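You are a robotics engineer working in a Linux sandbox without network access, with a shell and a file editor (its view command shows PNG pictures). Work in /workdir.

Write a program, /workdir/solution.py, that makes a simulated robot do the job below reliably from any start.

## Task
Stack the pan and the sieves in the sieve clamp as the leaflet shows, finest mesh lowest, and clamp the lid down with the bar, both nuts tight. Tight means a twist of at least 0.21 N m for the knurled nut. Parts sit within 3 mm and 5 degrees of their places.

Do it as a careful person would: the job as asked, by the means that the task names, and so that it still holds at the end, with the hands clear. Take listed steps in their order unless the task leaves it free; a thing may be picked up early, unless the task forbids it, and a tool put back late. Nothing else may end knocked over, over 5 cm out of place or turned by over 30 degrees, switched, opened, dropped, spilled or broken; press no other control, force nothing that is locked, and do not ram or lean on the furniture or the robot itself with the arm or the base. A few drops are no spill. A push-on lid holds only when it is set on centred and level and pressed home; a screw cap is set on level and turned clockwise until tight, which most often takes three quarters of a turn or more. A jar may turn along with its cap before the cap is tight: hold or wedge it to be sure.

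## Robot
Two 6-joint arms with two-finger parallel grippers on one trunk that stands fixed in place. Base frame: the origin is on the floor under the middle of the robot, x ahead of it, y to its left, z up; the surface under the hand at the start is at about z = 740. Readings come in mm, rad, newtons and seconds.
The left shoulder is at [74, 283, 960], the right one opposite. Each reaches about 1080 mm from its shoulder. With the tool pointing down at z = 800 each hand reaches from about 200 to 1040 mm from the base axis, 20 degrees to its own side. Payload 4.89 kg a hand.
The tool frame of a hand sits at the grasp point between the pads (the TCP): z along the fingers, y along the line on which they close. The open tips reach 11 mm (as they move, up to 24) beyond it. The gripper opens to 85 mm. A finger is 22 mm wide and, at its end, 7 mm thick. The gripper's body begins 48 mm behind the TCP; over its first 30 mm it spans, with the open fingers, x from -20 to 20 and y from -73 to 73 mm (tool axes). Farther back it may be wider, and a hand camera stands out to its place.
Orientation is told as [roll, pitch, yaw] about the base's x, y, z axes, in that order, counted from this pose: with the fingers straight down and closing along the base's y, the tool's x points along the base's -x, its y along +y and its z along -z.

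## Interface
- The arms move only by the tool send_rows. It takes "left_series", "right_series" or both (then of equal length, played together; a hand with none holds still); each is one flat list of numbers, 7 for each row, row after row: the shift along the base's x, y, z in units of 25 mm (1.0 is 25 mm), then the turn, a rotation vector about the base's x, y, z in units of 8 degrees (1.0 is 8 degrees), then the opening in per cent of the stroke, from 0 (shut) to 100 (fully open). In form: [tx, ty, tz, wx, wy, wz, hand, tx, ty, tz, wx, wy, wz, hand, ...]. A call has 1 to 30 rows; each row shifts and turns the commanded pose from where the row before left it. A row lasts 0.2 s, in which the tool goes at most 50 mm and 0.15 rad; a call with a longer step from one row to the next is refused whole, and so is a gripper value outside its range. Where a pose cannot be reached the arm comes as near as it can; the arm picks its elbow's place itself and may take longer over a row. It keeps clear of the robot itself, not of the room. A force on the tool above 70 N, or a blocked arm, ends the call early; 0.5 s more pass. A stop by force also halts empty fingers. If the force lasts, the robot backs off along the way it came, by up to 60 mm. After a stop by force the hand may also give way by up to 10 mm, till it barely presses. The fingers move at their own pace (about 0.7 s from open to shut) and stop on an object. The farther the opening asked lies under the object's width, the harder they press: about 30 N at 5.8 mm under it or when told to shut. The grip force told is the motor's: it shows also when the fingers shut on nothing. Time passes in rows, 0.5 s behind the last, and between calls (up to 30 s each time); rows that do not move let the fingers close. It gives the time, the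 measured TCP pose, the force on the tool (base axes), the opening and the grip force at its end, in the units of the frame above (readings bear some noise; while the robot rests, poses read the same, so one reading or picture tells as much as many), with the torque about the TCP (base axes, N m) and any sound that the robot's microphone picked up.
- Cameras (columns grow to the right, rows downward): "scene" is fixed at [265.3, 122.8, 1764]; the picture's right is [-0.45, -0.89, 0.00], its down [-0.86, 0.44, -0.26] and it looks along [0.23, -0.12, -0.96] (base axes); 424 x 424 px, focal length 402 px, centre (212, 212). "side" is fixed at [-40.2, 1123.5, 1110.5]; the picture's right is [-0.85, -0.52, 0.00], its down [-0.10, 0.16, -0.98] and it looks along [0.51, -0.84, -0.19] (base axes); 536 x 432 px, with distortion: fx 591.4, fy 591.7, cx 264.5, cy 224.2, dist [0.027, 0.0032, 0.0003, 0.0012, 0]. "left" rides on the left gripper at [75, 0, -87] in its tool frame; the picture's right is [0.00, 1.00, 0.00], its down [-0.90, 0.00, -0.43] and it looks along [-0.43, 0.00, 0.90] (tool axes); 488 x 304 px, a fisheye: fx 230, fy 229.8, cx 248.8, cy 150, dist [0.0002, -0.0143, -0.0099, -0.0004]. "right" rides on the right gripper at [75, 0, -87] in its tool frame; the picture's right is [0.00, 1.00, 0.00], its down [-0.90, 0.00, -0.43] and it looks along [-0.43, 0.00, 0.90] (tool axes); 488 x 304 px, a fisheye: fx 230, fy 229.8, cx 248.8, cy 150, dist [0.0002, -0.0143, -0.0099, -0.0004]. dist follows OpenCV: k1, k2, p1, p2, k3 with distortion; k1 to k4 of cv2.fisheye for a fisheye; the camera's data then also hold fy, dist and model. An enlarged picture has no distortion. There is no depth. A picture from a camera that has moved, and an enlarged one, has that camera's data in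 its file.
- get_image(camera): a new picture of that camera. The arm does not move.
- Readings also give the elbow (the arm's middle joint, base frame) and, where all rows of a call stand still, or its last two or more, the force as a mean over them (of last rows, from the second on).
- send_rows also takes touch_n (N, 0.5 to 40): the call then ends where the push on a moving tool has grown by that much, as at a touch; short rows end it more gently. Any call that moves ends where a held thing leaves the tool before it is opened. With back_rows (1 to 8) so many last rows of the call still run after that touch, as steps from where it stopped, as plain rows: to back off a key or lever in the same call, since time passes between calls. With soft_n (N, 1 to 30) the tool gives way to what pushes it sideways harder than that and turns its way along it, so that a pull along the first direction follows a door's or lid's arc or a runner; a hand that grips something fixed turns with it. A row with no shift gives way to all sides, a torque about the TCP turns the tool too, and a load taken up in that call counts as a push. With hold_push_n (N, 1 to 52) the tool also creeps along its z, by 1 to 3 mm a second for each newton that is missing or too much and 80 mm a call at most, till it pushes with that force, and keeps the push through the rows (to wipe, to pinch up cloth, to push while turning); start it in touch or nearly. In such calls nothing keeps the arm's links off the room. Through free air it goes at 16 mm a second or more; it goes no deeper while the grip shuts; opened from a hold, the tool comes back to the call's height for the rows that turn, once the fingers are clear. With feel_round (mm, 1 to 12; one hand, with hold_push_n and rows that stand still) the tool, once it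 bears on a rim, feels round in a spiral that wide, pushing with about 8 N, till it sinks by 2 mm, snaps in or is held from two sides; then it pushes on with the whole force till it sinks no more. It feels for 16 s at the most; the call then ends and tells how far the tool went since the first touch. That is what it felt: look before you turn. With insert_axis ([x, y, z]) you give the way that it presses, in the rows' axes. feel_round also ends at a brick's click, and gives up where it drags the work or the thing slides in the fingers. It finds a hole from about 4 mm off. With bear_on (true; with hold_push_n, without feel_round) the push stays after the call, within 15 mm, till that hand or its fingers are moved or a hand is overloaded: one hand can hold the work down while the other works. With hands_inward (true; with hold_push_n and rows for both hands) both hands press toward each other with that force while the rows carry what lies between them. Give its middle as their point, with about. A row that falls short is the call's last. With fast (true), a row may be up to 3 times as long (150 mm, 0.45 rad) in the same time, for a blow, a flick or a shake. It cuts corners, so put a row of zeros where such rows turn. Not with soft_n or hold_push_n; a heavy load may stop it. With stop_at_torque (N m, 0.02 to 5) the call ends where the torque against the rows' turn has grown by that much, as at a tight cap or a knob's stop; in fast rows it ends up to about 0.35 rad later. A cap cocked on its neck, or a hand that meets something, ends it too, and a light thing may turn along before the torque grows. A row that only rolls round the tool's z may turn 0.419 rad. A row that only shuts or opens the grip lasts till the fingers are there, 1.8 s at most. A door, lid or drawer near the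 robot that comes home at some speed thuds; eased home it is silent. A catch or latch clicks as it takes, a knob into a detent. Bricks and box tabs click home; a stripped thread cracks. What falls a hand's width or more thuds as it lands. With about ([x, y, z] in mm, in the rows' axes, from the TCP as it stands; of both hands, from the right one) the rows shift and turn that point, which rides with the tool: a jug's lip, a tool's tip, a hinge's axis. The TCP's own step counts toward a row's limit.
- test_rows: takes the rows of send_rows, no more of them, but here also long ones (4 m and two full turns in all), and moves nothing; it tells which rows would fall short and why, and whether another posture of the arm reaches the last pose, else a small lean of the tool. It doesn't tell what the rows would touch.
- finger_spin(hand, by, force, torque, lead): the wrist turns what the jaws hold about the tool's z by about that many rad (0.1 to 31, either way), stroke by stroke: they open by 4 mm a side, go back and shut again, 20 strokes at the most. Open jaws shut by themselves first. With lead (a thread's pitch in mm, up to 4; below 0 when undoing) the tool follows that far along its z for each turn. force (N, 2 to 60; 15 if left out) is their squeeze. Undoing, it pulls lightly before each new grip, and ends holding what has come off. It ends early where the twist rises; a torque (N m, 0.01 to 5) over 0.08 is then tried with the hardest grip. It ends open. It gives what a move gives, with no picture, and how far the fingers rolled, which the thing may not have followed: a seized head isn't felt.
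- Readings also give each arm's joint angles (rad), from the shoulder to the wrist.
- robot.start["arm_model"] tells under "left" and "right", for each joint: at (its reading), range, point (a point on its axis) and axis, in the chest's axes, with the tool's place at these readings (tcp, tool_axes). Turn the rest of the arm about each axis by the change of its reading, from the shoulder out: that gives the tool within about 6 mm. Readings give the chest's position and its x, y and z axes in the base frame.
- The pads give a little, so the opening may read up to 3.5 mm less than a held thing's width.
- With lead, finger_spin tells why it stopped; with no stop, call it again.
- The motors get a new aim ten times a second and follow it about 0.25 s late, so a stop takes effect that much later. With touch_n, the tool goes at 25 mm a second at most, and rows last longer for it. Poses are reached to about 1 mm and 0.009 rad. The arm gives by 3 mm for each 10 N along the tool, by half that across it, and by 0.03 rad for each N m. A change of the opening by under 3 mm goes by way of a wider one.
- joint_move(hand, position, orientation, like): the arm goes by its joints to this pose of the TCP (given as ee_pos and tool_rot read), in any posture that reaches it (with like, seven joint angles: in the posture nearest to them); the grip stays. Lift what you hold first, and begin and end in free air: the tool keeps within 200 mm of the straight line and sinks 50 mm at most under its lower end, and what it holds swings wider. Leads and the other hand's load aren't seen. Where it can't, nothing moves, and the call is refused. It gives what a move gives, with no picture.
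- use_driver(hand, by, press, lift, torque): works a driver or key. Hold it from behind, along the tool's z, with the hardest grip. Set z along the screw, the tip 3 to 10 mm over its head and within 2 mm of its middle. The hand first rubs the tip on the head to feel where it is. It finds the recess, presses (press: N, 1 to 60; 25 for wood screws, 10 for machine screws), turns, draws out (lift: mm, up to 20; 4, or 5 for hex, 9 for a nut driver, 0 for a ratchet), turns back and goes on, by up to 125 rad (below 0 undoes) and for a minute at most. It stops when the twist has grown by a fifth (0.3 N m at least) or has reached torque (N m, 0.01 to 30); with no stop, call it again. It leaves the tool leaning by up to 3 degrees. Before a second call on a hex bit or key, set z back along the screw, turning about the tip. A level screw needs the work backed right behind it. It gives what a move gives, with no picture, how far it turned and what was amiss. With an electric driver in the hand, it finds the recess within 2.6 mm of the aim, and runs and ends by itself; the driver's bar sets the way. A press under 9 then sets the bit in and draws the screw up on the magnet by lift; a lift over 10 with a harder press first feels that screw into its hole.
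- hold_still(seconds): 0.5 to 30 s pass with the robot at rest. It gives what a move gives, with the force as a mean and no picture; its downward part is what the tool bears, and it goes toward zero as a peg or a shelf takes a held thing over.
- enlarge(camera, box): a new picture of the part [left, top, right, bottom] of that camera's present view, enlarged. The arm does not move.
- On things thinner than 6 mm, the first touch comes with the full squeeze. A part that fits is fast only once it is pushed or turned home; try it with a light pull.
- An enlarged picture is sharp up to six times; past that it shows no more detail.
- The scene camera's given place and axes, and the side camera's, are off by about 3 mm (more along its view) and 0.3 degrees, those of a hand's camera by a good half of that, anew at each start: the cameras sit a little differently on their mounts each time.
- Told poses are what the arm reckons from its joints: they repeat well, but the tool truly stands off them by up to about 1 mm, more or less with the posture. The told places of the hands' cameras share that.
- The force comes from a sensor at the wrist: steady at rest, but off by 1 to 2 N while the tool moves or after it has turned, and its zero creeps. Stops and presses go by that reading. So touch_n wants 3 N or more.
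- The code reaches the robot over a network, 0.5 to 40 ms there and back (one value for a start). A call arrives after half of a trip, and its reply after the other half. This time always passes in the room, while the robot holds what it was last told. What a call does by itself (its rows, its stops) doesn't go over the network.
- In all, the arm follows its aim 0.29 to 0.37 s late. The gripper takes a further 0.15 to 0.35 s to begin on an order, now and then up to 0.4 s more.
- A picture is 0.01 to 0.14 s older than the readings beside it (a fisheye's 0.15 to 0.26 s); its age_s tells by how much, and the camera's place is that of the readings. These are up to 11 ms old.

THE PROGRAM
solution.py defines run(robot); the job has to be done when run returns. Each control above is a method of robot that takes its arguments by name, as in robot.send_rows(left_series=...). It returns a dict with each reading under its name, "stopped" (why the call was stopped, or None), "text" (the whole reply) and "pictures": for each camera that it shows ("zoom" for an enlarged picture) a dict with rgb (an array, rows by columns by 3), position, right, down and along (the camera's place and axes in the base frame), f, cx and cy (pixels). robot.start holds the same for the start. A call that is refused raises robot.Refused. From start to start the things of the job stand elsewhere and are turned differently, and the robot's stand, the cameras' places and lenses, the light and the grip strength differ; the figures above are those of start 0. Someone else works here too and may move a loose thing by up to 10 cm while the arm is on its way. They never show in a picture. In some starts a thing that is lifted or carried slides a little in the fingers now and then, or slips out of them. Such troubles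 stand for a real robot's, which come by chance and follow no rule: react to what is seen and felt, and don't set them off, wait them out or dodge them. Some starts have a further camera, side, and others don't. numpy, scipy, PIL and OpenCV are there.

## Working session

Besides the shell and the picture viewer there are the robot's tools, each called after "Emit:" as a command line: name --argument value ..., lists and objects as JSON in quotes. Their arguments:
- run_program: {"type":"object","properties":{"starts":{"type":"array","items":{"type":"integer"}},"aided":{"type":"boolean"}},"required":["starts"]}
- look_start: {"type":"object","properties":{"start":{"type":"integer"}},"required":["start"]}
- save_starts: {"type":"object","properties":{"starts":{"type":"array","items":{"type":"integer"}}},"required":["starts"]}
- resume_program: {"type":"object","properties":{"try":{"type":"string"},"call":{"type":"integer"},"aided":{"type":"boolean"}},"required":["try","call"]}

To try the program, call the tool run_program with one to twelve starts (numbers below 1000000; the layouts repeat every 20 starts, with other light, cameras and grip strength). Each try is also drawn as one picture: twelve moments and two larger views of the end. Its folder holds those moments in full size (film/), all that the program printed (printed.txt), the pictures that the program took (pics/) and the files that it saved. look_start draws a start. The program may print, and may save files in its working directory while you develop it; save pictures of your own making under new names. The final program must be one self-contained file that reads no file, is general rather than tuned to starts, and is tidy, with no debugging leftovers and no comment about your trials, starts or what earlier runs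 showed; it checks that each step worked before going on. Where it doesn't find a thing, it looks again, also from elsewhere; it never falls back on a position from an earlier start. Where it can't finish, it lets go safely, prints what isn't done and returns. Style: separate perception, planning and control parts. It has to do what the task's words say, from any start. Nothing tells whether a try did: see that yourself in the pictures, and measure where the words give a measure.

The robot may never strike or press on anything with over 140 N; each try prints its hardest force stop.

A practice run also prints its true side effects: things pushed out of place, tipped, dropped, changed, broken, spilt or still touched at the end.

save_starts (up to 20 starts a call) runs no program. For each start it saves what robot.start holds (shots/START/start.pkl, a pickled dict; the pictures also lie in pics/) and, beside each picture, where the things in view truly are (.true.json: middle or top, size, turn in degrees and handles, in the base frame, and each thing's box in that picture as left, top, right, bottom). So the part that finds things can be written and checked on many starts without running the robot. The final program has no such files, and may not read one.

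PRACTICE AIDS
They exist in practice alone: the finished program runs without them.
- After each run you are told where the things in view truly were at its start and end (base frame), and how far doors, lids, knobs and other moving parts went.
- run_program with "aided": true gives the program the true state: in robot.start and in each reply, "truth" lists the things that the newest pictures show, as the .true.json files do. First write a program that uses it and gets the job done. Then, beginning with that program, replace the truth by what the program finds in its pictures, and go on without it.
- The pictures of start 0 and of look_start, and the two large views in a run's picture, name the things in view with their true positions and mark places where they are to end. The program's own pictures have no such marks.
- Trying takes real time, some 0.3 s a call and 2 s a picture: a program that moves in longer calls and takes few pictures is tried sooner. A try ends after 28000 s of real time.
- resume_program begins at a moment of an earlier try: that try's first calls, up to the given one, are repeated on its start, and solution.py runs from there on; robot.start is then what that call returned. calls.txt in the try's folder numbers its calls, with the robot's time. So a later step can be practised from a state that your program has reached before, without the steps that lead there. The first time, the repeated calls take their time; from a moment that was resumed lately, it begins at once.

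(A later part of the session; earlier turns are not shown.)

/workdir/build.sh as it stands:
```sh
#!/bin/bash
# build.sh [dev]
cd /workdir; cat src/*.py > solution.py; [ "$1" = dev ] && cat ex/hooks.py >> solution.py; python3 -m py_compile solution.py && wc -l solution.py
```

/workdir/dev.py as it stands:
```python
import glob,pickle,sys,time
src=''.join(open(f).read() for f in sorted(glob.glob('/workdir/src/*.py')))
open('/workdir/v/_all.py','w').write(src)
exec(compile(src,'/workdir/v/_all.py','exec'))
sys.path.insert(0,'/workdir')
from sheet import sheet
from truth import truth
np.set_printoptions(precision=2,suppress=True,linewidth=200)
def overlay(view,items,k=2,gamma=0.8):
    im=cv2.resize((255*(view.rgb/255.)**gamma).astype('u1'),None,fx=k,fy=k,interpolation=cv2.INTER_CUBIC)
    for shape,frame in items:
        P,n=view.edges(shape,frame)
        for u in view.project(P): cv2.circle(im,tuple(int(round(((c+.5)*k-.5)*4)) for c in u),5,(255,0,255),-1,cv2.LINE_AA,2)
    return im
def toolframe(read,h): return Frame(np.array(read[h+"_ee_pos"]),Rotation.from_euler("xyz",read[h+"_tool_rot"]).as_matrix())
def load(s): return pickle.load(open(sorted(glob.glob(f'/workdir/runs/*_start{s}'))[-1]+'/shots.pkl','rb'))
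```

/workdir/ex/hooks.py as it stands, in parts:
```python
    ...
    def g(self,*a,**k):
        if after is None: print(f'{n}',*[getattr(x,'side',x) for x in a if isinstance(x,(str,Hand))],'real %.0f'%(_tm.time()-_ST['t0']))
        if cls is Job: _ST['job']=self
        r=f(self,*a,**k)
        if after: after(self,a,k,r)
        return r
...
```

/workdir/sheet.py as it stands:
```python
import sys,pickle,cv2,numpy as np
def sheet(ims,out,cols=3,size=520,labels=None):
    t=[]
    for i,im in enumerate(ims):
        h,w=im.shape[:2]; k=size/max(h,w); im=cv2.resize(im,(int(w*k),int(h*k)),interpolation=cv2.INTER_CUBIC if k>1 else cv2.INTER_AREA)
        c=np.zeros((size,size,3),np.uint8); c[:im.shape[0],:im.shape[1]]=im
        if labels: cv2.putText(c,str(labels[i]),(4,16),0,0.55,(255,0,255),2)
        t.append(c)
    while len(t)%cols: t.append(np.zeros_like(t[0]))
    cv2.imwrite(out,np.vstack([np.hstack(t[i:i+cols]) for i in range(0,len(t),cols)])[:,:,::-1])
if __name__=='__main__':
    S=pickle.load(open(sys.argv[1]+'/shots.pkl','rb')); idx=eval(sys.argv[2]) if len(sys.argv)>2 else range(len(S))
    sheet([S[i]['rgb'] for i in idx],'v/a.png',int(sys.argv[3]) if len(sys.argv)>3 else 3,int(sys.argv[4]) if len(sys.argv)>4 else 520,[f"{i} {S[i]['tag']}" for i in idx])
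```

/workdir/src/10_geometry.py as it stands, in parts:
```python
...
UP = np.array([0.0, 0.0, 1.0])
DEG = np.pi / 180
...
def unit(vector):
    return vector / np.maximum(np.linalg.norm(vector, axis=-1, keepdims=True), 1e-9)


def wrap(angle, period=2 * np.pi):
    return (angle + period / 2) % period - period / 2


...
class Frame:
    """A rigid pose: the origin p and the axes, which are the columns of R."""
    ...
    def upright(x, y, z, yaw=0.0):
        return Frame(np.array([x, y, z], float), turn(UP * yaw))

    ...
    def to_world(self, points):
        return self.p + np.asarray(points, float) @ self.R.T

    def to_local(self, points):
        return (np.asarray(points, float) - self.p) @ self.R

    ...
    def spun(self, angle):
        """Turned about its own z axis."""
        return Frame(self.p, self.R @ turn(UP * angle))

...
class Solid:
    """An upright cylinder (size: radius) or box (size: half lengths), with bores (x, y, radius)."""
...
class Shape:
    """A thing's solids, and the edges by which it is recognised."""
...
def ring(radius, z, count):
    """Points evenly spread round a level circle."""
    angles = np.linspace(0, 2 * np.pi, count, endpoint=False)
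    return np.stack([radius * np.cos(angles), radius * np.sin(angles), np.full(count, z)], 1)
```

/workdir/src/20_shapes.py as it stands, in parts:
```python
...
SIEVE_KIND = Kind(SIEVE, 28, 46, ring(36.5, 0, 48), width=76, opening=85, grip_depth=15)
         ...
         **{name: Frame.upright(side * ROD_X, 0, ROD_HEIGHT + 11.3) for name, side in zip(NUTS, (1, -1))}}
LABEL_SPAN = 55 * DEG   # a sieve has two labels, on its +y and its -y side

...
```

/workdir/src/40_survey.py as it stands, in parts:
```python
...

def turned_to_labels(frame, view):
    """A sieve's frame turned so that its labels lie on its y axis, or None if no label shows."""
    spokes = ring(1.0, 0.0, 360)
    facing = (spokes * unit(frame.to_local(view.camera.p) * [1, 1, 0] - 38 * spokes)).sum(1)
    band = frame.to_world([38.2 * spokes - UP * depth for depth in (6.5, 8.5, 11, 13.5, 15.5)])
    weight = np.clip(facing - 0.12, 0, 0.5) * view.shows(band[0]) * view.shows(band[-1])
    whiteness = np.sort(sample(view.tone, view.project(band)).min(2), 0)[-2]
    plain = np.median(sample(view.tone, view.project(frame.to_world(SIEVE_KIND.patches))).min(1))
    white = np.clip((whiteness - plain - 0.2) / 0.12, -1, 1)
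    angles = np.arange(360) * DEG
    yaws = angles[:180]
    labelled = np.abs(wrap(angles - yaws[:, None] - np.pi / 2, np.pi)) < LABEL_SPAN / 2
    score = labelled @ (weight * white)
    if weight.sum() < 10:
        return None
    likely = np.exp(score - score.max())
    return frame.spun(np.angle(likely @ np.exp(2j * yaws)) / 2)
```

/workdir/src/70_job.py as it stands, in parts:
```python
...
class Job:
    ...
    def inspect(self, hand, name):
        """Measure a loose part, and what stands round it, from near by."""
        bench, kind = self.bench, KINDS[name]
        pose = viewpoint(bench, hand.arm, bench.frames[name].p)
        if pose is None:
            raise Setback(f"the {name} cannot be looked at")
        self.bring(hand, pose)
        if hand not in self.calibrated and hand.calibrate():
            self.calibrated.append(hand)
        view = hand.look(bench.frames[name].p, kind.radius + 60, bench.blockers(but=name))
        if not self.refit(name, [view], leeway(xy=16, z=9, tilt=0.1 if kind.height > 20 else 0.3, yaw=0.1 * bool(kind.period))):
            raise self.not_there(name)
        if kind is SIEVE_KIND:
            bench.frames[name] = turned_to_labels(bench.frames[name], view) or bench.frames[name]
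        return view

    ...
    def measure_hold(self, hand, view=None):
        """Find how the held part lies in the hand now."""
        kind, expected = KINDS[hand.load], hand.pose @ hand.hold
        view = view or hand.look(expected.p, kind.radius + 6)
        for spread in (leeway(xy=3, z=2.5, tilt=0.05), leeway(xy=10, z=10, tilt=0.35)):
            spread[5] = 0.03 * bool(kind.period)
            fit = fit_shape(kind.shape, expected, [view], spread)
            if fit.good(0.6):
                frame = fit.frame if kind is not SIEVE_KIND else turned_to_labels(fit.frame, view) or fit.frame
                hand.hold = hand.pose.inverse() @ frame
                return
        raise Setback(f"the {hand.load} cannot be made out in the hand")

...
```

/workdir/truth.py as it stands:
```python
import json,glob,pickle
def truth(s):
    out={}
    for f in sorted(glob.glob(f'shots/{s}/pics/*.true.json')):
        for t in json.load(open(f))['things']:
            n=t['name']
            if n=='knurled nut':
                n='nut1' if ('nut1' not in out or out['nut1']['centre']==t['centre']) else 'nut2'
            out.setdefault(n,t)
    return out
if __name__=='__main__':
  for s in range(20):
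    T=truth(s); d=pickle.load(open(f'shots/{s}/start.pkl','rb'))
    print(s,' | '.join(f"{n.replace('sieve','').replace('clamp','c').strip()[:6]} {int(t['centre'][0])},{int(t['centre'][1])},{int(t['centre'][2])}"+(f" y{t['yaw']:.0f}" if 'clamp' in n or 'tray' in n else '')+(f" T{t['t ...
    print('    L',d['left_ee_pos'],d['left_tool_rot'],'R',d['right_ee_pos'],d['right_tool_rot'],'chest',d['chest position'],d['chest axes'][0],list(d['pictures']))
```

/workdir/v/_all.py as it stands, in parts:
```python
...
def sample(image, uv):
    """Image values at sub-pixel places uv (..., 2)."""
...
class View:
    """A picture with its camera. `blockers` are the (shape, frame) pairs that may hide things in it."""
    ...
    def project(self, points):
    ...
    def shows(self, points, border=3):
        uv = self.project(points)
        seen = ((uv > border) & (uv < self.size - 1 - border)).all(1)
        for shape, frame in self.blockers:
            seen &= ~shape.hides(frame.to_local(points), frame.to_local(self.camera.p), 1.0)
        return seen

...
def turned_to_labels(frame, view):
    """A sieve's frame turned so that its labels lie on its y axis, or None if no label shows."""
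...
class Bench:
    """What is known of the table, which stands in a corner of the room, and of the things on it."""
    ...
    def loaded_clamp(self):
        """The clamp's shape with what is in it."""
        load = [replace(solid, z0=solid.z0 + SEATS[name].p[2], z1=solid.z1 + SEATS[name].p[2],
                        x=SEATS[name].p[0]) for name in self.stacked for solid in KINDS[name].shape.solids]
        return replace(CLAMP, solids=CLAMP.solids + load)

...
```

```bash
cd /workdir && cat >> dev.py <<'EOF'
def getlog(run):
    run=sorted(glob.glob(f'/workdir/runs/{run}*'))[-1]
    L,P=pickle.load(open(run+'/log.pkl','rb')); return L,P
def logview(e,P,i=0):
    idx,cam,bl=e['views'][i]
    return View(P[idx],Frame(*cam),[(Shape([Solid(**d) for d in sol]),Frame(*f)) for n,sol,f in bl])
def logshape(e):
    if e['shape']!='CLAMP+': return globals()[e['shape']]
    b=Bench(Frame.upright(0,0,0)); b.stacked=e['stacked']; return b.loaded_clamp()
def showfits(run,ids,cols=3,size=520,gamma=0.8,out='v/a.png',bare=False):
    L,P=getlog(run); ims=[]
    for i in ids:
        e=L[i]; v=logview(e,P); ims.append(overlay(v,[] if bare else [(logshape(e),Frame(*e['fit']))],gamma=gamma))
    sheet(ims,out,cols,size,[f"{i} {L[i]['who']} {L[i]['support']:.2f}" for i in ids])
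EOF
python3 -c "
exec(open('dev.py').read())
showfits('014',[3,4,5,6,7,8],bare=True)"
```

```text
(no output)
```

View /workdir/v/a.png

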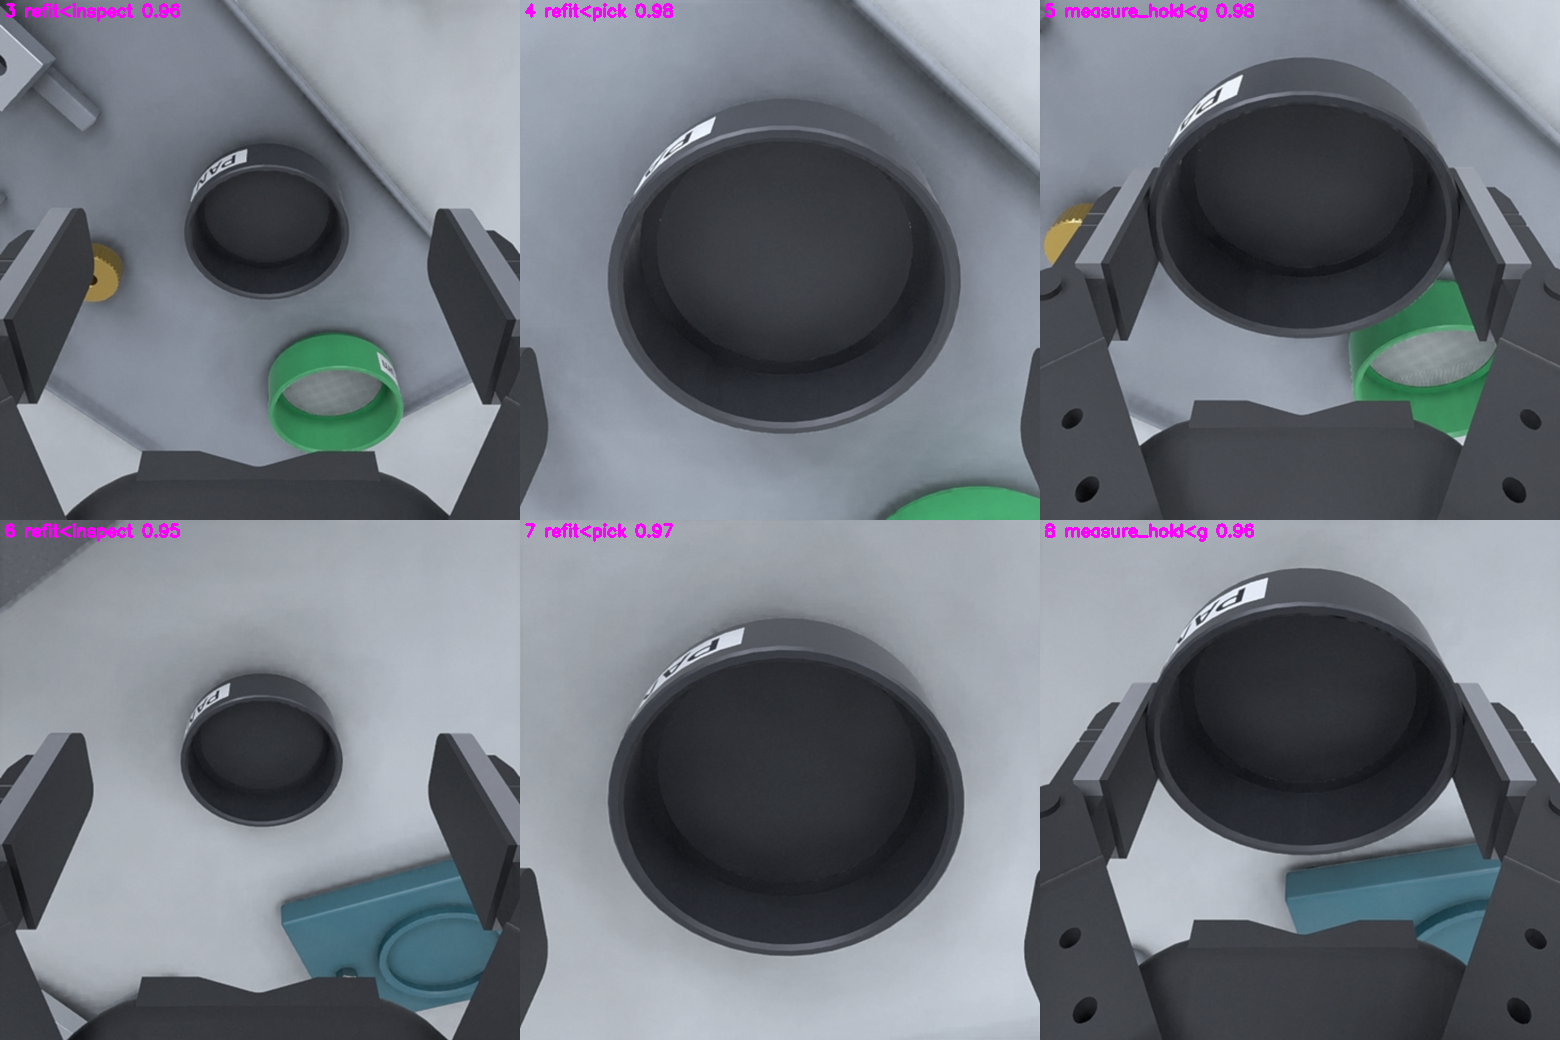

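```bash
cd /workdir && cat > ex/lab.py <<'EOF'
exec(open('dev.py').read())
L,P=getlog('014')
rows=[]
for i in [3,4,5,6,7,8]:
    e=L[i]; v=logview(e,P); f=Frame(*e['fit']); f=f.spun(-f.yaw)
    sp=ring(1,0,720); band=f.to_world([38.1*sp-UP*d for d in np.arange(0,24,0.25)])
    im=sample(v.rgb,v.project(band))
    facing=(sp*unit(f.to_local(v.camera.p)*[1,1,0]-38*sp)).sum(1)
    im[:,facing<0]=0
    sh=v.shows(band[26])&v.shows(band[62]); im[:3,~sh]=(255,0,0)
    rows.append(im); g=turned_to_labels(f,v); print(i,g.yaw/DEG, turned_to_labels(Frame(*e['fit']),v).yaw/DEG)
cv2.imwrite('v/a.png',cv2.resize(np.vstack(rows),None,fx=2,fy=1.3)[:,:,::-1])
EOF
python3 ex/lab.py
```

```text
3 -83.93971625226726 -83.91432618611596
4 -85.21235650711186 -85.19406219246173
5 33.33176913037506 -143.80608253639718
6 -74.88781324530835 -74.8127201151037
7 64.09997611303764 -115.75885731435466
8 65.18282406979718 -114.81552613343923
```

View /workdir/v/a.png

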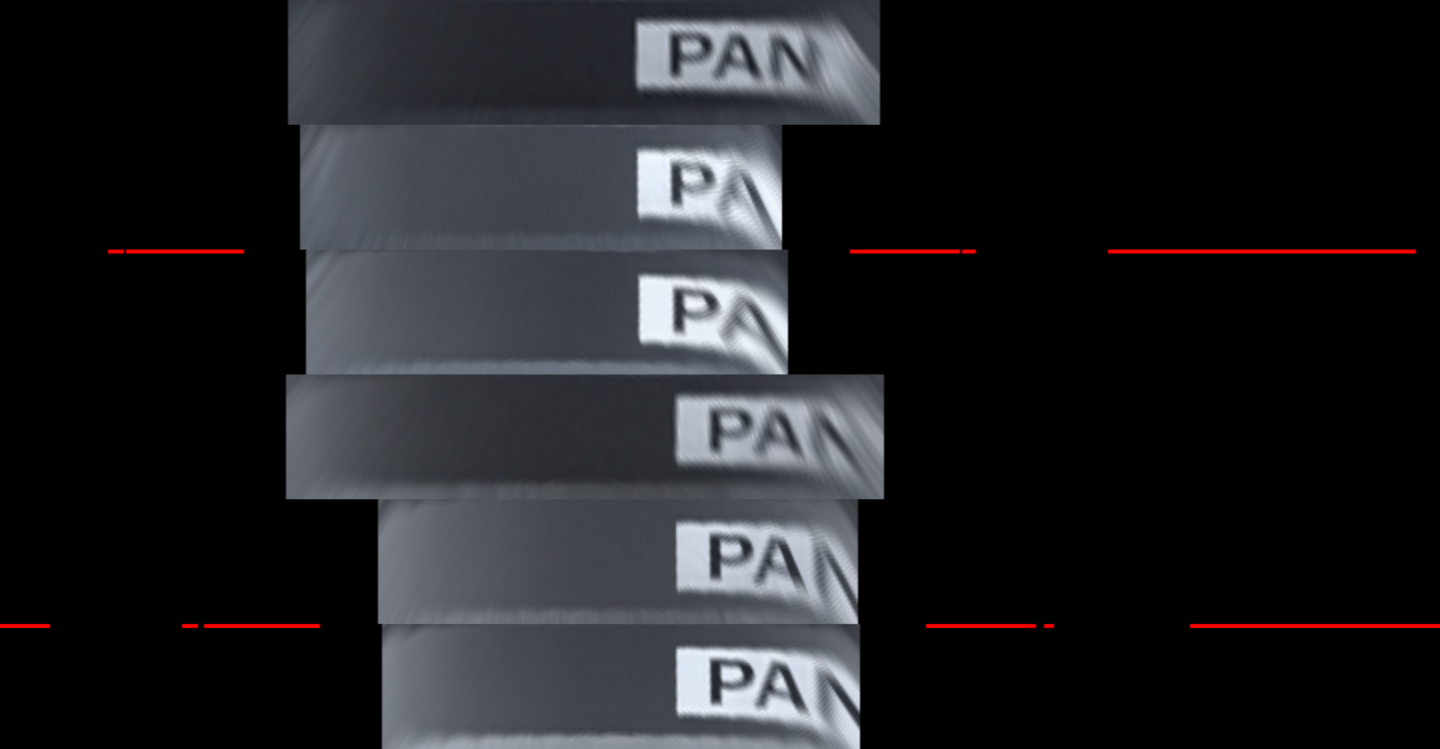

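```bash
cd /workdir && python3 - <<'EOF'
import re
s=open('src/40_survey.py').read()
i=s.index('def turned_to_labels')
s=s[:i]+'''def turned_to_labels(frame, view):
    """A sieve's frame turned so that its white labels lie on its y axis; unchanged if its wall is hidden."""
    spokes = ring(1.0, 0.0, 360)
    wall = frame.to_world([38.2 * spokes - UP * depth for depth in (2, 6, 7.5, 10, 12.5, 15, 16, 19.5)])
    facing = (spokes * unit(frame.to_local(view.camera.p) * [1, 1, 0] - 38 * spokes)).sum(1)
    weight = np.clip(facing - 0.2, 0, 0.5) * view.shows(wall[0]) * view.shows(wall[-1])
    if weight.sum() < 15:
        return frame
    whiteness = sample(view.tone, view.project(wall)).min(2)
    contrast = np.sort(whiteness[1:-1], 0)[-2] - whiteness[[0, -1]].min(0)
    angles = np.arange(360) * DEG
    yaws = angles[:180]
    labelled = np.abs(wrap(angles - yaws[:, None] - np.pi / 2, np.pi)) < LABEL_SPAN / 2
    score = labelled @ (weight * np.clip((contrast - 0.25) / 0.1, -1, 1))
    score += 0.5 * (np.abs(wrap(yaws, np.pi)) < 4 * DEG) * 0
    likely = np.exp(score - score.max())
    return frame.spun(np.angle(likely @ np.exp(2j * yaws)) / 2)


'''
s=s.replace("    score += 0.5 * (np.abs(wrap(yaws, np.pi)) < 4 * DEG) * 0\n","")
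open('src/40_survey.py','w').write(s)
s=open('src/70_job.py').read()
s=s.replace("turned_to_labels(bench.frames[name], view) or bench.frames[name]","turned_to_labels(bench.frames[name], view)")
s=s.replace("frame = fit.frame if kind is not SIEVE_KIND else turned_to_labels(fit.frame, view) or fit.frame","frame = turned_to_labels(fit.frame, view) if kind is SIEVE_KIND else fit.frame")
open('src/70_job.py','w').write(s)
EOF
python3 ex/lab.py; python3 -c "
from truth import truth
print({n:t['yaw'] for n,t in truth(0).items()})"; sed -i 's/^LABEL_SPAN = 55/LABEL_SPAN = 52/' src/20_shapes.py; sed -i "s/print('.\\\\n'\*12)/print('.\\\\n'*40)/" ex/hooks.py; grep -n "END real" ex/hooks.py; ./build.sh dev
```

```text
3 -84.45529775654387 -84.47777278824674
4 -83.44236458523153 -83.35060704341038
5 -83.55535560140137 -83.55515903574087
6 -74.57365695768554 -74.55918697568062
7 -73.99091540265412 -73.81507085126506
8 -73.99418555994195 -73.77400827908376
{'sieve clamp': 77.0, 'sieve pan': 95.0, 'purple sieve': -92.0, 'blue sieve': -149.0, 'green sieve': -9.0, 'yellow sieve': -92.0, 'orange sieve': -6.0, 'red sieve': 107.0, 'sieve lid': 111.0, 'clamp bar': -171.0, 'nut1': -103.0, 'nut2': -47.0, 'sieve tray': -92.0, 'sieve clamp tray': -84.0}
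49:        _pk.dump((_LOG,_PICS),open('log.pkl','wb')); print('END real %.0f cpu %.0f'%(_tm.time()-_ST['t0'],_tm.process_time())); print('.\n'*40)
1440 solution.py
```

Emit:
run_program --starts '[120]'

```text
start 120: the program ran to its end; ended at 1004 s after 321 calls; force stops 0; side effects: none; picture: runs/015_start120/film.png
truly, at the start (base frame, mm): sieve clamp middle [544.0, 64.0, 843.0], turned 77.0 degrees; sieve pan middle [645.0, -146.0, 758.0], turned 95.0 degrees; purple sieve middle [763.0, 249.0, 758.0], turned -92.0 degrees; blue sieve middle [531.0, 230.0, 758.0], turned -149.0 degrees; green sieve middle [769.0, -184.0, 758.0], turned -9.0 degrees; yellow sieve middle [655.0, 253.0, 758.0], turned -92.0 degrees; orange sieve middle [536.0, 387.0, 758.0], turned -6.0 degrees; red sieve middle [703.0, 79.0, 754.0], turned 107.0 degrees; sieve lid middle [661.0, 381.0, 761.0], turned 111.0 degrees; clamp bar middle [455.0, -200.0, 753.0], turned -171.0 degrees; knurled nut middle [622.0, -241.0, 752.0], turned -103.0 degrees; knurled nut middle [624.0, -302.0, 752.0], turned -47.0 degrees; sieve tray middle [658.0, 309.0, 745.0], turned -92.0 degrees; sieve clamp tray middle [663.0, -211.0, 746.0], turned -84.0 degrees
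truly, at the end (base frame, mm): sieve clamp middle [544.0, 64.0, 843.0], turned 78.0 degrees; sieve pan middle [544.0, 64.0, 772.0], turned 78.0 degrees; purple sieve middle [543.0, 64.0, 794.0], turned -102.0 degrees; blue sieve middle [543.0, 64.0, 816.0], turned 78.0 degrees; green sieve middle [542.0, 65.0, 838.0], turned 78.0 degrees; yellow sieve middle [542.0, 65.0, 860.0], turned -102.0 degrees; orange sieve middle [542.0, 65.0, 882.0], turned -120.0 degrees; red sieve middle [543.0, 64.0, 904.0], turned 77.0 degrees; sieve lid middle [544.0, 64.0, 929.0], turned 97.0 degrees; clamp bar middle [544.0, 64.0, 927.0], turned 77.0 degrees; knurled nut middle [531.0, 3.0, 941.0], turned -102.0 degrees; knurled nut middle [558.0, 124.0, 941.0], turned 12.0 degrees; sieve clamp tray middle [663.0, -211.0, 746.0], turned -84.0 degrees
 w 42.4 t 906.6   err [-0.   0.2  0.7]
    feel r [532.1   3.1 963.8] yaw 32 tilt 0.2 F[0.0, -0.1, -0.2] w 42.4 t 908.6  
    spin (25, 0.32) (0.14, True) r [532.    2.7 963.9] yaw 5 tilt 0.3 F[-0.2, 0.4, -1.2] w 44.3 t 922.5 the twist at the wrist rose to the torque asked for 
    go 1 r [ 531.9    2.6 1008.3] yaw 5 tilt 0.3 F[0.5, 0.6, -1.2] w 44.3 t 924.5   err [ 0.1 -0.2 -0.6]
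  fit#94 nut_gap<g NUT p[532.1   2.5 949.4] d[ 1.3 -0.1 -5.7] tilt 1.2 yaw 77.6 sup 0.99/125 0.2s
  gap -1.5635391882256044
tighten first nut real 1687
    open 42 r [ 532.     2.6 1008.2] yaw 5 tilt 0.3 F[-0.1, 0.2, -1.3] w 42.4 t 926.4  
    go 3 r [ 556.6  123.9 1011.3] yaw 33 tilt 0.1 F[0.3, -0.6, 0.2] w 42.4 t 929.5   err [-0.7  0.2  0.8]
  fit#95 tighten<g NUT p[558.3 124.  949.8] d[ 1.   0.3 -2.5] tilt 0.0 yaw 77.6 sup 1.00/125 0.2s
    go 1 r [558.7 124.4 983.7] yaw 33 tilt 0.1 F[0.2, -0.6, 0.1] w 42.4 t 931.4   err [ 0.4  0.4 -0.3]
    feel r [557.8 123.8 964.7] yaw 33 tilt 0.1 F[0.3, -0.2, 0.1] w 42.4 t 933.3  
    spin (25, 0.32) (0.524, True) r [557.9 123.9 964.7] yaw 55 tilt 0.1 F[-0.2, 0.0, 1.2] w 44.8 t 948.8 the twist at the wrist rose to the torque asked for 
    go 1 r [ 557.7  123.4 1009.5] yaw 55 tilt 0.1 F[0.8, -0.3, 0.1] w 44.8 t 951.1   err [-0.3 -0.4 -0.2]
  fit#96 nut_gap<g NUT p[558.2 124.  949.6] d[ 0.9  0.3 -5.5] tilt 0.9 yaw 77.6 sup 1.00/125 0.4s
  gap -1.3666996532495546
tighten second nut real 1734
    open 42 r [ 557.7  123.4 1009.5] yaw 55 tilt 0.1 F[0.7, -0.7, 0.0] w 41.6 t 953.0  
    go 3 r [ 531.     3.1 1009.9] yaw 33 tilt 0.0 F[0.4, -0.1, 0.0] w 41.6 t 956.2   err [ 0.2  0.5 -0.6]
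  fit#97 tighten<g NUT p[531.7   3.  949.7] d[ 0.9  0.5 -2.6] tilt 0.0 yaw 77.6 sup 1.00/125 0.2s
    go 1 r [531.5   3.3 984.3] yaw 33 tilt 0.0 F[-0.2, 0.4, 0.1] w 41.6 t 958.1   err [-0.2  0.3  0.4]
    feel r [531.8   3.1 963.7] yaw 33 tilt 0.0 F[0.1, -0.4, 0.0] w 41.6 t 960.2  
    spin (25, 0.32) (3.089, True) r [532.2   3.1 963.5] yaw 30 tilt 0.1 F[0.3, 0.0, -0.3] w 44.8 t 997.3 the twist at the wrist rose to the torque asked for 
    go 1 r [ 532.1    3.2 1008.5] yaw 30 tilt 0.1 F[0.0, 0.3, -1.0] w 44.8 t 999.4   err [0.  0.1 0. ]
  fit#98 nut_gap<g NUT p[531.9   3.  949.8] d[ 1.1  0.5 -5.3] tilt 0.5 yaw 77.6 sup 1.00/125 0.2s
  gap -1.191730346656442
    go 3 r [ 250.3 -286.3  899.6] yaw 90 tilt 0.2 F[0.7, -1.4, 1.5] w 44.8 t 1004.1   err [ 0.3 -0.3 -0.4]
END real 1842 cpu 70
.
.
.
.
.
.
.
.
.
.
.
.
.
.
.
.
.
.
.
.
.
.
.
.
.
.
.
.
.
.
.
.
.
.
.
.
.
.
.
.
```

```bash
cd /workdir; grep -v "^    go" runs/015_start120/printed.txt | cut -c1-175 | sed -n 1,175p
```

```text
    open 85.0 l [ 610.7  453.5 1005.8] yaw 0 tilt 0.0 F[0.1, 0.3, -0.2] w 85.3 t 1.6  
  fit#0 calibrate<__init__ OPEN_FINGERS p[ 611.3  453.1 1003.2] d[ 0.6 -0.4 -2.6] tilt 0.2 yaw 0.0 sup 1.00/230 0.3s
    open 85.0 r [ 554.1  -85.7 1072.8] yaw 0 tilt 0.0 F[0.1, -0.1, -0.2] w 85.3 t 2.7  
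  fit#1 calibrate<__init__ OPEN_FINGERS p[ 553.3  -86.3 1074.6] d[-0.8 -0.6  1.8] tilt 0.2 yaw 0.0 sup 0.99/230 0.2s
install pan real 4
survey real 4
  fit#2 find_leaflet<survey LEAFLET p[879.5  83.4 745. ] d[ 6.5 35.4  3. ] tilt 60.0 yaw 2.8 sup 0.95/309 0.5s
  known {'clamp': [546.0, 61.0], 'pan': [649.0, -151.0], 'purple': [767.0, 246.0], 'blue s': [533.0, 227.0], 'green ': [773.0, -189.0], 'yellow': [658.0, 250.0], 'orange': [53
pick pan real 26
  fit#3 refit<inspect SIEVE p[ 645.2 -146.6  771.3] d[-3.4  4.8  1.3] tilt 0.5 yaw 0.1 sup 0.94/201 0.2s
    open 85 l [ 589.4 -110.6  869.8] yaw -35 tilt 0.1 F[-0.1, -1.0, 0.6] w 85.3 t 35.8  
  fit#4 refit<pick SIEVE p[ 645.4 -146.2  772.1] d[0.2 0.4 0.8] tilt 0.2 yaw -86.0 sup 0.99/197 0.3s
    feel l [ 645.4 -146.6  771.8] yaw -36 tilt 0.4 F[0.2, 0.1, 0.2] w 85.3 t 43.4  
    open 0 l [ 645.3 -146.7  772. ] yaw -36 tilt 0.4 F[0.1, 0.5, 0.0] w 75.9 t 46.0  
  fit#5 measure_hold<g SIEVE p[ 645.5 -146.   806.3] d[ 0.2 -0.1 -0.7] tilt 0.5 yaw -85.9 sup 0.98/136 0.2s
  hold [ 0.2  0.1 -0.2] tilt 0.5 yaw -49.5
insert left real 44
  fit#6 refit<check_clamp CLAMP+ p[543.4  63.4 760. ] d[-2.4  2.8  0. ] tilt 0.0 yaw 77.4 sup 0.79/320 0.3s
  fit#7 measure_hold<g SIEVE p[543.   63.5 825.9] d[-0.1  0.  -0.5] tilt 0.1 yaw -102.7 sup 0.93/134 0.1s
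  hold [ 0.2  0.  -0.7] tilt 0.4 yaw -56.0
  fit#8 sight_seat<insert CLAMP+ p[544.3  63.6 760. ] d[0.9 0.1 0. ] tilt 0.0 yaw 77.4 sup 0.75/213 0.2s
    feel l [543.9  63.9 786.2] yaw -47 tilt 0.2 F[0.9, 1.1, 2.0] w 75.3 t 59.5  
    press {} l [544.   63.9 786. ] yaw -47 tilt 0.2 F[-0.7, 1.8, 6.5] w 75.3 t 61.2   
    open 85 l [543.9  63.9 785.9] yaw -47 tilt 0.2 F[0.9, 0.1, -0.8] w 85.3 t 62.9  
  fit#9 check_seated<install SIEVE p[543.8  64.  785.4] d[-0.5  0.4 -1.6] tilt 0.2 yaw 77.4 sup 0.97/197 0.3s
install purple sieve real 61
pick purple sieve real 61
  fit#10 refit<inspect SIEVE p[763.1 248.4 771.3] d[-3.5  2.6  1.3] tilt 0.6 yaw -0.0 sup 0.94/202 0.3s
    open 85 l [696.9 249.3 870.2] yaw -3 tilt 0.3 F[0.1, 1.8, 0.6] w 85.3 t 71.9  
  fit#11 refit<pick SIEVE p[763.1 248.5 772. ] d[0.  0.1 0.6] tilt 0.3 yaw 88.1 sup 0.97/197 0.3s
    feel l [762.8 248.7 771.5] yaw -42 tilt 0.6 F[-0.5, -0.3, 0.0] w 85.3 t 80.1  
    open 0 l [762.9 248.8 771.6] yaw -42 tilt 0.6 F[-0.3, 0.0, 0.1] w 75.9 t 82.0  
  fit#12 measure_hold<g SIEVE p[763.3 248.3 806.5] d[ 0.3 -0.2 -0.4] tilt 0.3 yaw 88.2 sup 0.99/132 0.2s
  hold [0.3 0.  0.1] tilt 0.3 yaw 129.5
insert left real 76
  fit#13 refit<check_clamp CLAMP+ p[544.9  63.7 760. ] d[0.6 0.1 0. ] tilt 0.0 yaw 77.3 sup 0.74/278 0.3s
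  fit#14 measure_hold<g SIEVE p[544.6  63.8 848. ] d[-0.   0.   0.2] tilt 0.3 yaw 77.2 sup 0.98/131 0.2s
  hold [0.3 0.  0.3] tilt 0.3 yaw 129.0
  fit#15 sight_seat<insert SIEVE p[542.5  64.3 787. ] d[-2.4  0.6  0. ] tilt 0.0 yaw 77.3 sup 0.89/105 0.1s
    feel l [543.3  64.6 807.6] yaw -52 tilt 0.5 F[0.7, -0.1, 1.4] w 75.9 t 96.0  
    press {} l [543.3  64.5 807.5] yaw -52 tilt 0.5 F[-1.5, 1.1, 7.1] w 75.9 t 97.7   
    open 85 l [543.2  64.5 807.5] yaw -52 tilt 0.5 F[-0.2, 0.3, 0.2] w 85.3 t 99.4  
  fit#16 check_seated<install SIEVE p[542.7  64.2 808.1] d[ 0.2 -0.1 -0.9] tilt 0.5 yaw 77.3 sup 0.97/196 0.3s
install blue sieve real 96
pick blue sieve real 96
  fit#17 refit<inspect SIEVE p[529.9 229.9 771.7] d[-2.7  3.1  1.7] tilt 1.1 yaw -0.0 sup 0.93/202 0.2s
    open 85 l [463.  235.8 870.2] yaw -7 tilt 0.3 F[-0.4, 0.9, -0.2] w 85.3 t 108.6  
  fit#18 refit<pick SIEVE p[530.4 230.2 772.2] d[0.5 0.3 0.6] tilt 1.0 yaw 32.7 sup 0.98/197 0.4s
    feel l [530.3 230.6 771.3] yaw 83 tilt 1.3 F[0.6, 0.9, -0.2] w 85.3 t 118.2  
    open 0 l [530.3 230.6 771.5] yaw 83 tilt 1.3 F[0.0, 0.4, -0.1] w 75.9 t 120.4  
  fit#19 measure_hold<g SIEVE p[529.8 230.7 807.3] d[-0.1 -0.1  0.1] tilt 0.6 yaw 33.0 sup 0.98/134 0.2s
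  hold [-0.1  0.1  0.6] tilt 0.7 yaw -51.5
insert left real 116
  fit#20 refit<check_clamp CLAMP+ p[543.6  63.7 760. ] d[ 1.1 -0.6  0. ] tilt 0.0 yaw 77.4 sup 0.80/248 0.2s
  fit#21 measure_hold<g SIEVE p[543.8  63.8 870.2] d[-0.1  0.   0.2] tilt 0.2 yaw -102.7 sup 0.99/129 0.2s
  hold [-0.2  0.1  0.8] tilt 0.8 yaw -52.0
  fit#22 sight_seat<insert SIEVE p[542.6  64.4 809. ] d[-1.1  0.8  0. ] tilt 0.0 yaw 77.4 sup 0.96/103 0.1s
    feel l [542.9  63.7 829. ] yaw -51 tilt 0.6 F[-0.3, 0.9, 2.3] w 75.9 t 137.2  
    press {} l [542.9  63.7 828.9] yaw -51 tilt 0.6 F[-1.7, 1.6, 7.6] w 75.9 t 138.9   
    open 85 l [542.9  63.7 829. ] yaw -51 tilt 0.7 F[-0.8, 0.7, 1.2] w 85.3 t 140.4  
  fit#23 check_seated<install SIEVE p[542.4  64.1 830.3] d[-0.2 -0.3 -0.7] tilt 0.5 yaw 77.4 sup 0.98/196 0.2s
install green sieve real 142
pick green sieve real 142
  fit#24 refit<inspect SIEVE p[ 770.  -183.9  771.1] d[-3.4  5.6  1.1] tilt 0.7 yaw -0.1 sup 0.97/202 0.2s
    open 85 r [ 703.7 -197.9  869.7] yaw 7 tilt 0.3 F[-0.7, -0.7, 0.5] w 85.3 t 155.4  
  fit#25 refit<pick SIEVE p[ 769.2 -184.3  771.6] d[-0.8 -0.4  0.6] tilt 0.1 yaw -6.8 sup 0.99/196 0.5s
    feel r [ 768.7 -185.   771.3] yaw -57 tilt 0.2 F[0.7, 0.4, 0.1] w 85.3 t 164.2  
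    open 0 r [ 768.8 -185.   771.5] yaw -57 tilt 0.2 F[0.7, 0.3, 0.4] w 76.4 t 166.2  
  fit#26 measure_hold<g SIEVE p[ 768.6 -184.2  806.4] d[-0.  -0.1 -0.9] tilt 0.7 yaw -6.9 sup 0.99/151 0.2s
  hold [ 0.  -0.1 -0.4] tilt 0.6 yaw 48.4
insert right real 161
  fit#27 refit<check_clamp CLAMP+ p[546.4  62.9 760. ] d[ 3.8 -1.5  0. ] tilt 0.0 yaw 78.1 sup 0.77/244 0.3s
  fit#28 measure_hold<g SIEVE p[546.6  62.4 892.3] d[-0. -0. -0.] tilt 0.7 yaw 78.3 sup 0.99/150 0.3s
  hold [-0.  -0.1 -0.4] tilt 0.5 yaw 52.1
  fit#29 sight_seat<insert SIEVE p[543.1  63.9 831. ] d[-3.2  1.   0. ] tilt 0.0 yaw 78.1 sup 0.94/105 0.1s
    feel r [542.9  64.7 851.8] yaw 26 tilt 0.3 F[0.4, 0.1, 1.1] w 75.9 t 180.2  
    press {} r [542.8  64.7 851.6] yaw 26 tilt 0.2 F[-1.4, -1.2, 7.1] w 75.9 t 181.9   
    open 85 r [542.8  64.7 851.6] yaw 26 tilt 0.1 F[-0.4, -0.3, 0.1] w 85.3 t 183.8  
  fit#30 check_seated<install SIEVE p[542.7  64.6 851.3] d[-0.4  0.7 -1.7] tilt 0.2 yaw 77.9 sup 0.98/196 0.2s
install yellow sieve real 182
pick yellow sieve real 182
  fit#31 refit<inspect SIEVE p[656.4 253.  771.6] d[-1.8  2.8  1.6] tilt 0.5 yaw -0.1 sup 0.98/202 0.3s
    open 85 r [588.7 251.  869.7] yaw -1 tilt 0.2 F[0.1, 0.4, -1.0] w 85.3 t 192.8  
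  fit#32 refit<pick SIEVE p[655.8 252.9 771.4] d[-0.6 -0.1 -0.2] tilt 0.2 yaw 88.0 sup 0.97/197 0.5s
    feel r [656.5 253.8 770.4] yaw 48 tilt 0.3 F[0.3, -0.6, 0.5] w 85.3 t 201.2  
    open 0 r [656.4 253.8 770.5] yaw 48 tilt 0.3 F[0.5, -0.2, -0.3] w 75.9 t 203.1  
  fit#33 measure_hold<g SIEVE p[655.6 253.1 805.9] d[-0.6 -0.7 -0. ] tilt 0.4 yaw 88.1 sup 0.99/151 0.2s
  hold [-1.  -0.   0.5] tilt 0.1 yaw 39.6
insert right real 201
  fit#34 refit<check_clamp CLAMP+ p[546.1  63.3 760. ] d[ 2.9 -0.6  0. ] tilt 0.0 yaw 78.2 sup 0.78/241 0.4s
  fit#35 measure_hold<g SIEVE p[546.7  62.9 913.7] d[ 0. -0. -0.] tilt 0.2 yaw 78.5 sup 0.99/149 0.2s
  hold [-1.  -0.1  0.5] tilt 0.3 yaw 39.3
  fit#36 sight_seat<insert SIEVE p[542.6  64.5 853. ] d[-3.4  1.3  0. ] tilt 0.0 yaw 78.2 sup 0.94/104 0.1s
    feel r [543.1  65.1 873. ] yaw 39 tilt 0.5 F[0.0, 0.2, 0.2] w 75.9 t 216.3  
    press {} r [543.3  65.2 872.7] yaw 39 tilt 0.4 F[-1.6, -1.2, 7.9] w 75.9 t 218.0   
    open 85 r [543.2  65.1 872.7] yaw 39 tilt 0.3 F[-0.3, -0.1, 0.0] w 85.3 t 219.7  
  fit#37 check_seated<install SIEVE p[542.5  64.7 873.3] d[-0.1  0.1 -1.7] tilt 0.2 yaw 78.1 sup 0.98/198 0.3s
install orange sieve real 226
pick orange sieve real 226
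  fit#38 refit<inspect SIEVE p[535.5 386.6 771.7] d[-2.   1.9  1.7] tilt 0.6 yaw 0.0 sup 0.97/208 0.3s
    open 85 l [468.4 370.  870.4] yaw 12 tilt 0.3 F[-0.8, 1.6, -0.1] w 85.3 t 234.3  
  fit#39 refit<pick SIEVE p[530.7 390.8 766.6] d[-4.9  4.2 -5.1] tilt 6.9 yaw -3.5 sup 0.50/197 0.4s
orange sieve: the orange sieve is not where it was
recover real 239
    open 85.0 l [536.1 387.4 815.8] yaw 37 tilt 0.6 F[-0.3, 2.5, 0.8] w 85.3 t 238.6  
install orange sieve real 241
survey real 241
  fit#40 find_leaflet<survey LEAFLET p[879.   83.9 745.7] d[ 6.  35.9  3.7] tilt 60.0 yaw 2.7 sup 0.95/309 0.6s
  known {'clamp': [547.0, 60.0], 'orange': [573.0, 343.0], 'red si': [705.0, 76.0], 'lid': [663.0, 379.0], 'bar': [458.0, -208.0], 'first ': [663.0, 301.0], 'second': [667.0, 
pick orange sieve real 267
  fit#41 refit<inspect SIEVE p[570.9 345.1 771. ] d[-2.   2.1  1. ] tilt 0.4 yaw -0.0 sup 0.99/202 0.3s
    open 85 l [502.7 335.4 870.4] yaw 6 tilt 0.4 F[-0.1, 1.8, 1.0] w 85.3 t 270.0  
  fit#42 refit<pick SIEVE p[570.5 345.4 771.7] d[-0.4  0.3  0.7] tilt 0.1 yaw 0.4 sup 0.98/197 0.4s
    feel l [570.2 345.1 770.8] yaw 10 tilt 0.0 F[0.2, 0.3, -0.6] w 85.3 t 277.6  
    open 0 l [570.2 345.  770.9] yaw 10 tilt 0.0 F[0.1, 0.5, -1.0] w 75.9 t 279.5  
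  fit#43 measure_hold<g SIEVE p[570.3 345.1 806.6] d[0.6 0.1 0.1] tilt 0.1 yaw 0.4 sup 0.98/131 0.2s
  hold [ 0.6 -0.   0.6] tilt 0.1 yaw -0.5
insert left real 294
  fit#44 refit<check_clamp CLAMP+ p[543.1  64.2 760. ] d[-3.6  4.   0. ] tilt 0.0 yaw 76.9 sup 0.78/191 0.4s
  fit#45 measure_hold<g SIEVE p[543.6  64.4 936. ] d[ 0.  -0.  -0.1] tilt 0.1 yaw -103.0 sup 0.98/132 0.3s
  hold [0.7 0.  0.5] tilt 0.1 yaw -0.3
  fit#46 sight_seat<insert SIEVE p[541.2  64.9 875. ] d[-1.9  0.7  0. ] tilt 0.0 yaw 76.9 sup 0.89/103 0.1s
    feel l [540.6  65.7 894.7] yaw -103 tilt 0.2 F[0.2, -0.9, -0.4] w 75.9 t 294.4  
    press {} l [541.   65.8 894.8] yaw -103 tilt 0.3 F[-1.3, -0.1, 8.7] w 75.9 t 296.1   
    open 85 l [541.   65.8 894.8] yaw -103 tilt 0.3 F[0.1, -1.1, -0.6] w 85.3 t 297.8  
  fit#47 check_seated<install SIEVE p[541.   65.4 895.6] d[-0.3  0.5 -1.4] tilt 0.1 yaw 76.9 sup 0.98/196 0.3s
install red sieve real 321
pick red sieve real 321
  fit#48 refit<inspect SIEVE p[703.3  78.9 767.4] d[-1.9  2.5 -2.6] tilt 0.3 yaw -0.1 sup 0.94/202 0.4s
    open 85 l [667.9 135.7 869.8] yaw -58 tilt 0.4 F[0.2, 0.7, 0.1] w 85.3 t 306.5  
  fit#49 refit<pick SIEVE p[703.3  79.4 768. ] d[0.1 0.5 0.6] tilt 0.0 yaw -65.9 sup 1.00/196 0.3s
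    feel l [703.4  79.1 767.4] yaw -16 tilt 0.2 F[-0.7, 0.1, 0.0] w 85.3 t 314.7  
    open 0 l [703.3  79.1 767.5] yaw -16 tilt 0.2 F[-0.3, -0.1, -0.2] w 75.3 t 316.9  
  fit#50 measure_hold<g SIEVE p[703.4  79.2 802.7] d[ 0.1 -0.1 -0.3] tilt 0.4 yaw -65.9 sup 0.98/131 0.2s
  hold [ 0.2 -0.1  0.2] tilt 0.6 yaw -57.5
insert left real 338
  fit#51 refit<check_clamp CLAMP+ p[545.5  63.6 760. ] d[ 4.3 -1.3  0. ] tilt 0.0 yaw 77.3 sup 0.86/242 0.3s
  fit#52 measure_hold<g SIEVE p[545.7  63.8 958. ] d[-0.   0.1  0.1] tilt 0.4 yaw -102.3 sup 1.00/130 0.3s
  hold [ 0.1 -0.1  0.3] tilt 0.5 yaw -57.1
  fit#53 sight_seat<insert SIEVE p[540.9  65.4 897. ] d[-4.6  1.8  0. ] tilt 0.0 yaw 77.3 sup 0.96/113 0.1s
    feel l [540.8  64.8 917. ] yaw -46 tilt 0.3 F[0.8, 0.0, 1.3] w 75.3 t 329.9  
    press {} l [540.9  64.7 916.9] yaw -46 tilt 0.3 F[-0.3, 0.8, 6.9] w 75.3 t 331.6   
    open 85 l [540.8  64.8 916.9] yaw -46 tilt 0.3 F[0.8, -0.1, -0.2] w 85.3 t 333.3  
  fit#54 check_seated<install SIEVE p[540.6  64.9 917.9] d[-0.3 -0.5 -1.1] tilt 1.1 yaw 77.3 sup 0.98/197 0.3s
install lid real 367
pick lid real 367
  fit#55 refit<inspect LID p[659.8 380.7 753.2] d[-3.3  1.9  2.2] tilt 1.5 yaw -0.0 sup 0.81/146 0.3s
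    open 36 l [594.8 367.7 850.7] yaw 9 tilt 0.1 F[0.6, 2.0, -0.7] w 36.5 t 343.3  
  fit#56 refit<pick LID p[660.3 381.  753.5] d[0.5 0.3 0.4] tilt 0.4 yaw -0.0 sup 0.95/132 0.3s
    feel l [660.2 381.1 782.5] yaw 10 tilt 0.6 F[-0.8, 0.0, 1.1] w 36.5 t 350.6  
    open 0 l [660.2 381.1 782.5] yaw 10 tilt 0.6 F[-0.4, 0.6, 0.9] w 15.7 t 352.1  
  fit#57 measure_hold<g LID p[659.7 380.8 789.2] d[-0.3 -0.1  0.5] tilt 1.1 yaw -0.2 sup 0.92/100 0.2s
  hold [ -0.3  -0.1 -28.5] tilt 1.7 yaw -10.0
insert left real 383
  fit#58 refit<check_clamp CLAMP+ p[543.8  63.8 760. ] d[ 2.9 -1.6  0. ] tilt 0.0 yaw 77.0 sup 0.82/321 0.3s
  fit#59 measure_hold<g LID p[543.9  63.9 960.4] d[ 0.2 -0.2 -1. ] tilt 0.6 yaw -12.9 sup 0.89/100 0.2s
  hold [ -0.1  -0.3 -29.4] tilt 2.0 yaw -10.0
  fit#60 sight_seat<insert SIEVE p[540.1  64.8 919. ] d[-3.7  1.1  0. ] tilt 0.0 yaw 77.0 sup 0.92/111 0.2s
    feel l [539.4  65.  950.8] yaw -3 tilt 2.0 F[-0.3, 1.1, 2.8] w 15.7 t 365.2  
    press {} l [539.6  64.9 950.4] yaw -3 tilt 2.2 F[-0.6, 1.1, 7.5] w 15.7 t 366.9   
    open 36 l [539.5  65.  950.5] yaw -3 tilt 2.2 F[-0.6, 0.4, -0.5] w 35.6 t 368.6  
  fit#61 check_seated<install LID p[539.7  64.9 920.3] d[-0.4  0.1 -1.7] tilt 1.5 yaw 77.0 sup 0.94/130 0.3s
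install bar real 413
pick bar real 413
  fit#62 refit<inspect BAR p[ 455.  -201.8  756.1] d[-3.   6.   2.1] tilt 5.7 yaw 8.2 sup 0.93/144 0.2s
    open 40 l [ 410.4 -156.7  854.6] yaw -47 tilt 0.2 F[0.1, -1.3, -1.2] w 39.7 t 377.0  
  fit#63 refit<pick BAR p[ 454.9 -199.9  760.4] d[-0.1  1.9  4.3] tilt 5.5 yaw 8.6 sup 0.94/232 0.3s
    feel l [ 453.7 -201.   775.3] yaw 9 tilt 5.7 F[-1.2, 0.0, 0.3] w 39.7 t 385.6  
    open 0 l [ 453.7 -201.1  775.3] yaw 9 tilt 5.7 F[-0.9, -0.4, 0.4] w 30.5 t 386.9  
  fit#64 measure_hold<g BAR p[ 454.5 -199.7  793.5] d[-0.1  0.2 -1. ] tilt 6.3 yaw 8.7 sup 0.96/113 0.3s
  hold [ -0.2   0.2 -16.2] tilt 0.8 yaw 0.0
insert left real 430
  fit#65 refit<check_clamp CLAMP+ p[545.3  63.5 760. ] d[ 5.2 -1.3  0. ] tilt 0.0 yaw 77.3 sup 0.86/87 0.2s
  fit#66 measure_hold<g BAR p[545.6  63.7 993. ] d[ 0.1 -0.3 -0. ] tilt 3.9 yaw -103.1 sup 0.88/102 0.1s
  hold [  0.1   0.4 -16.2] tilt 4.5 yaw -0.3
```

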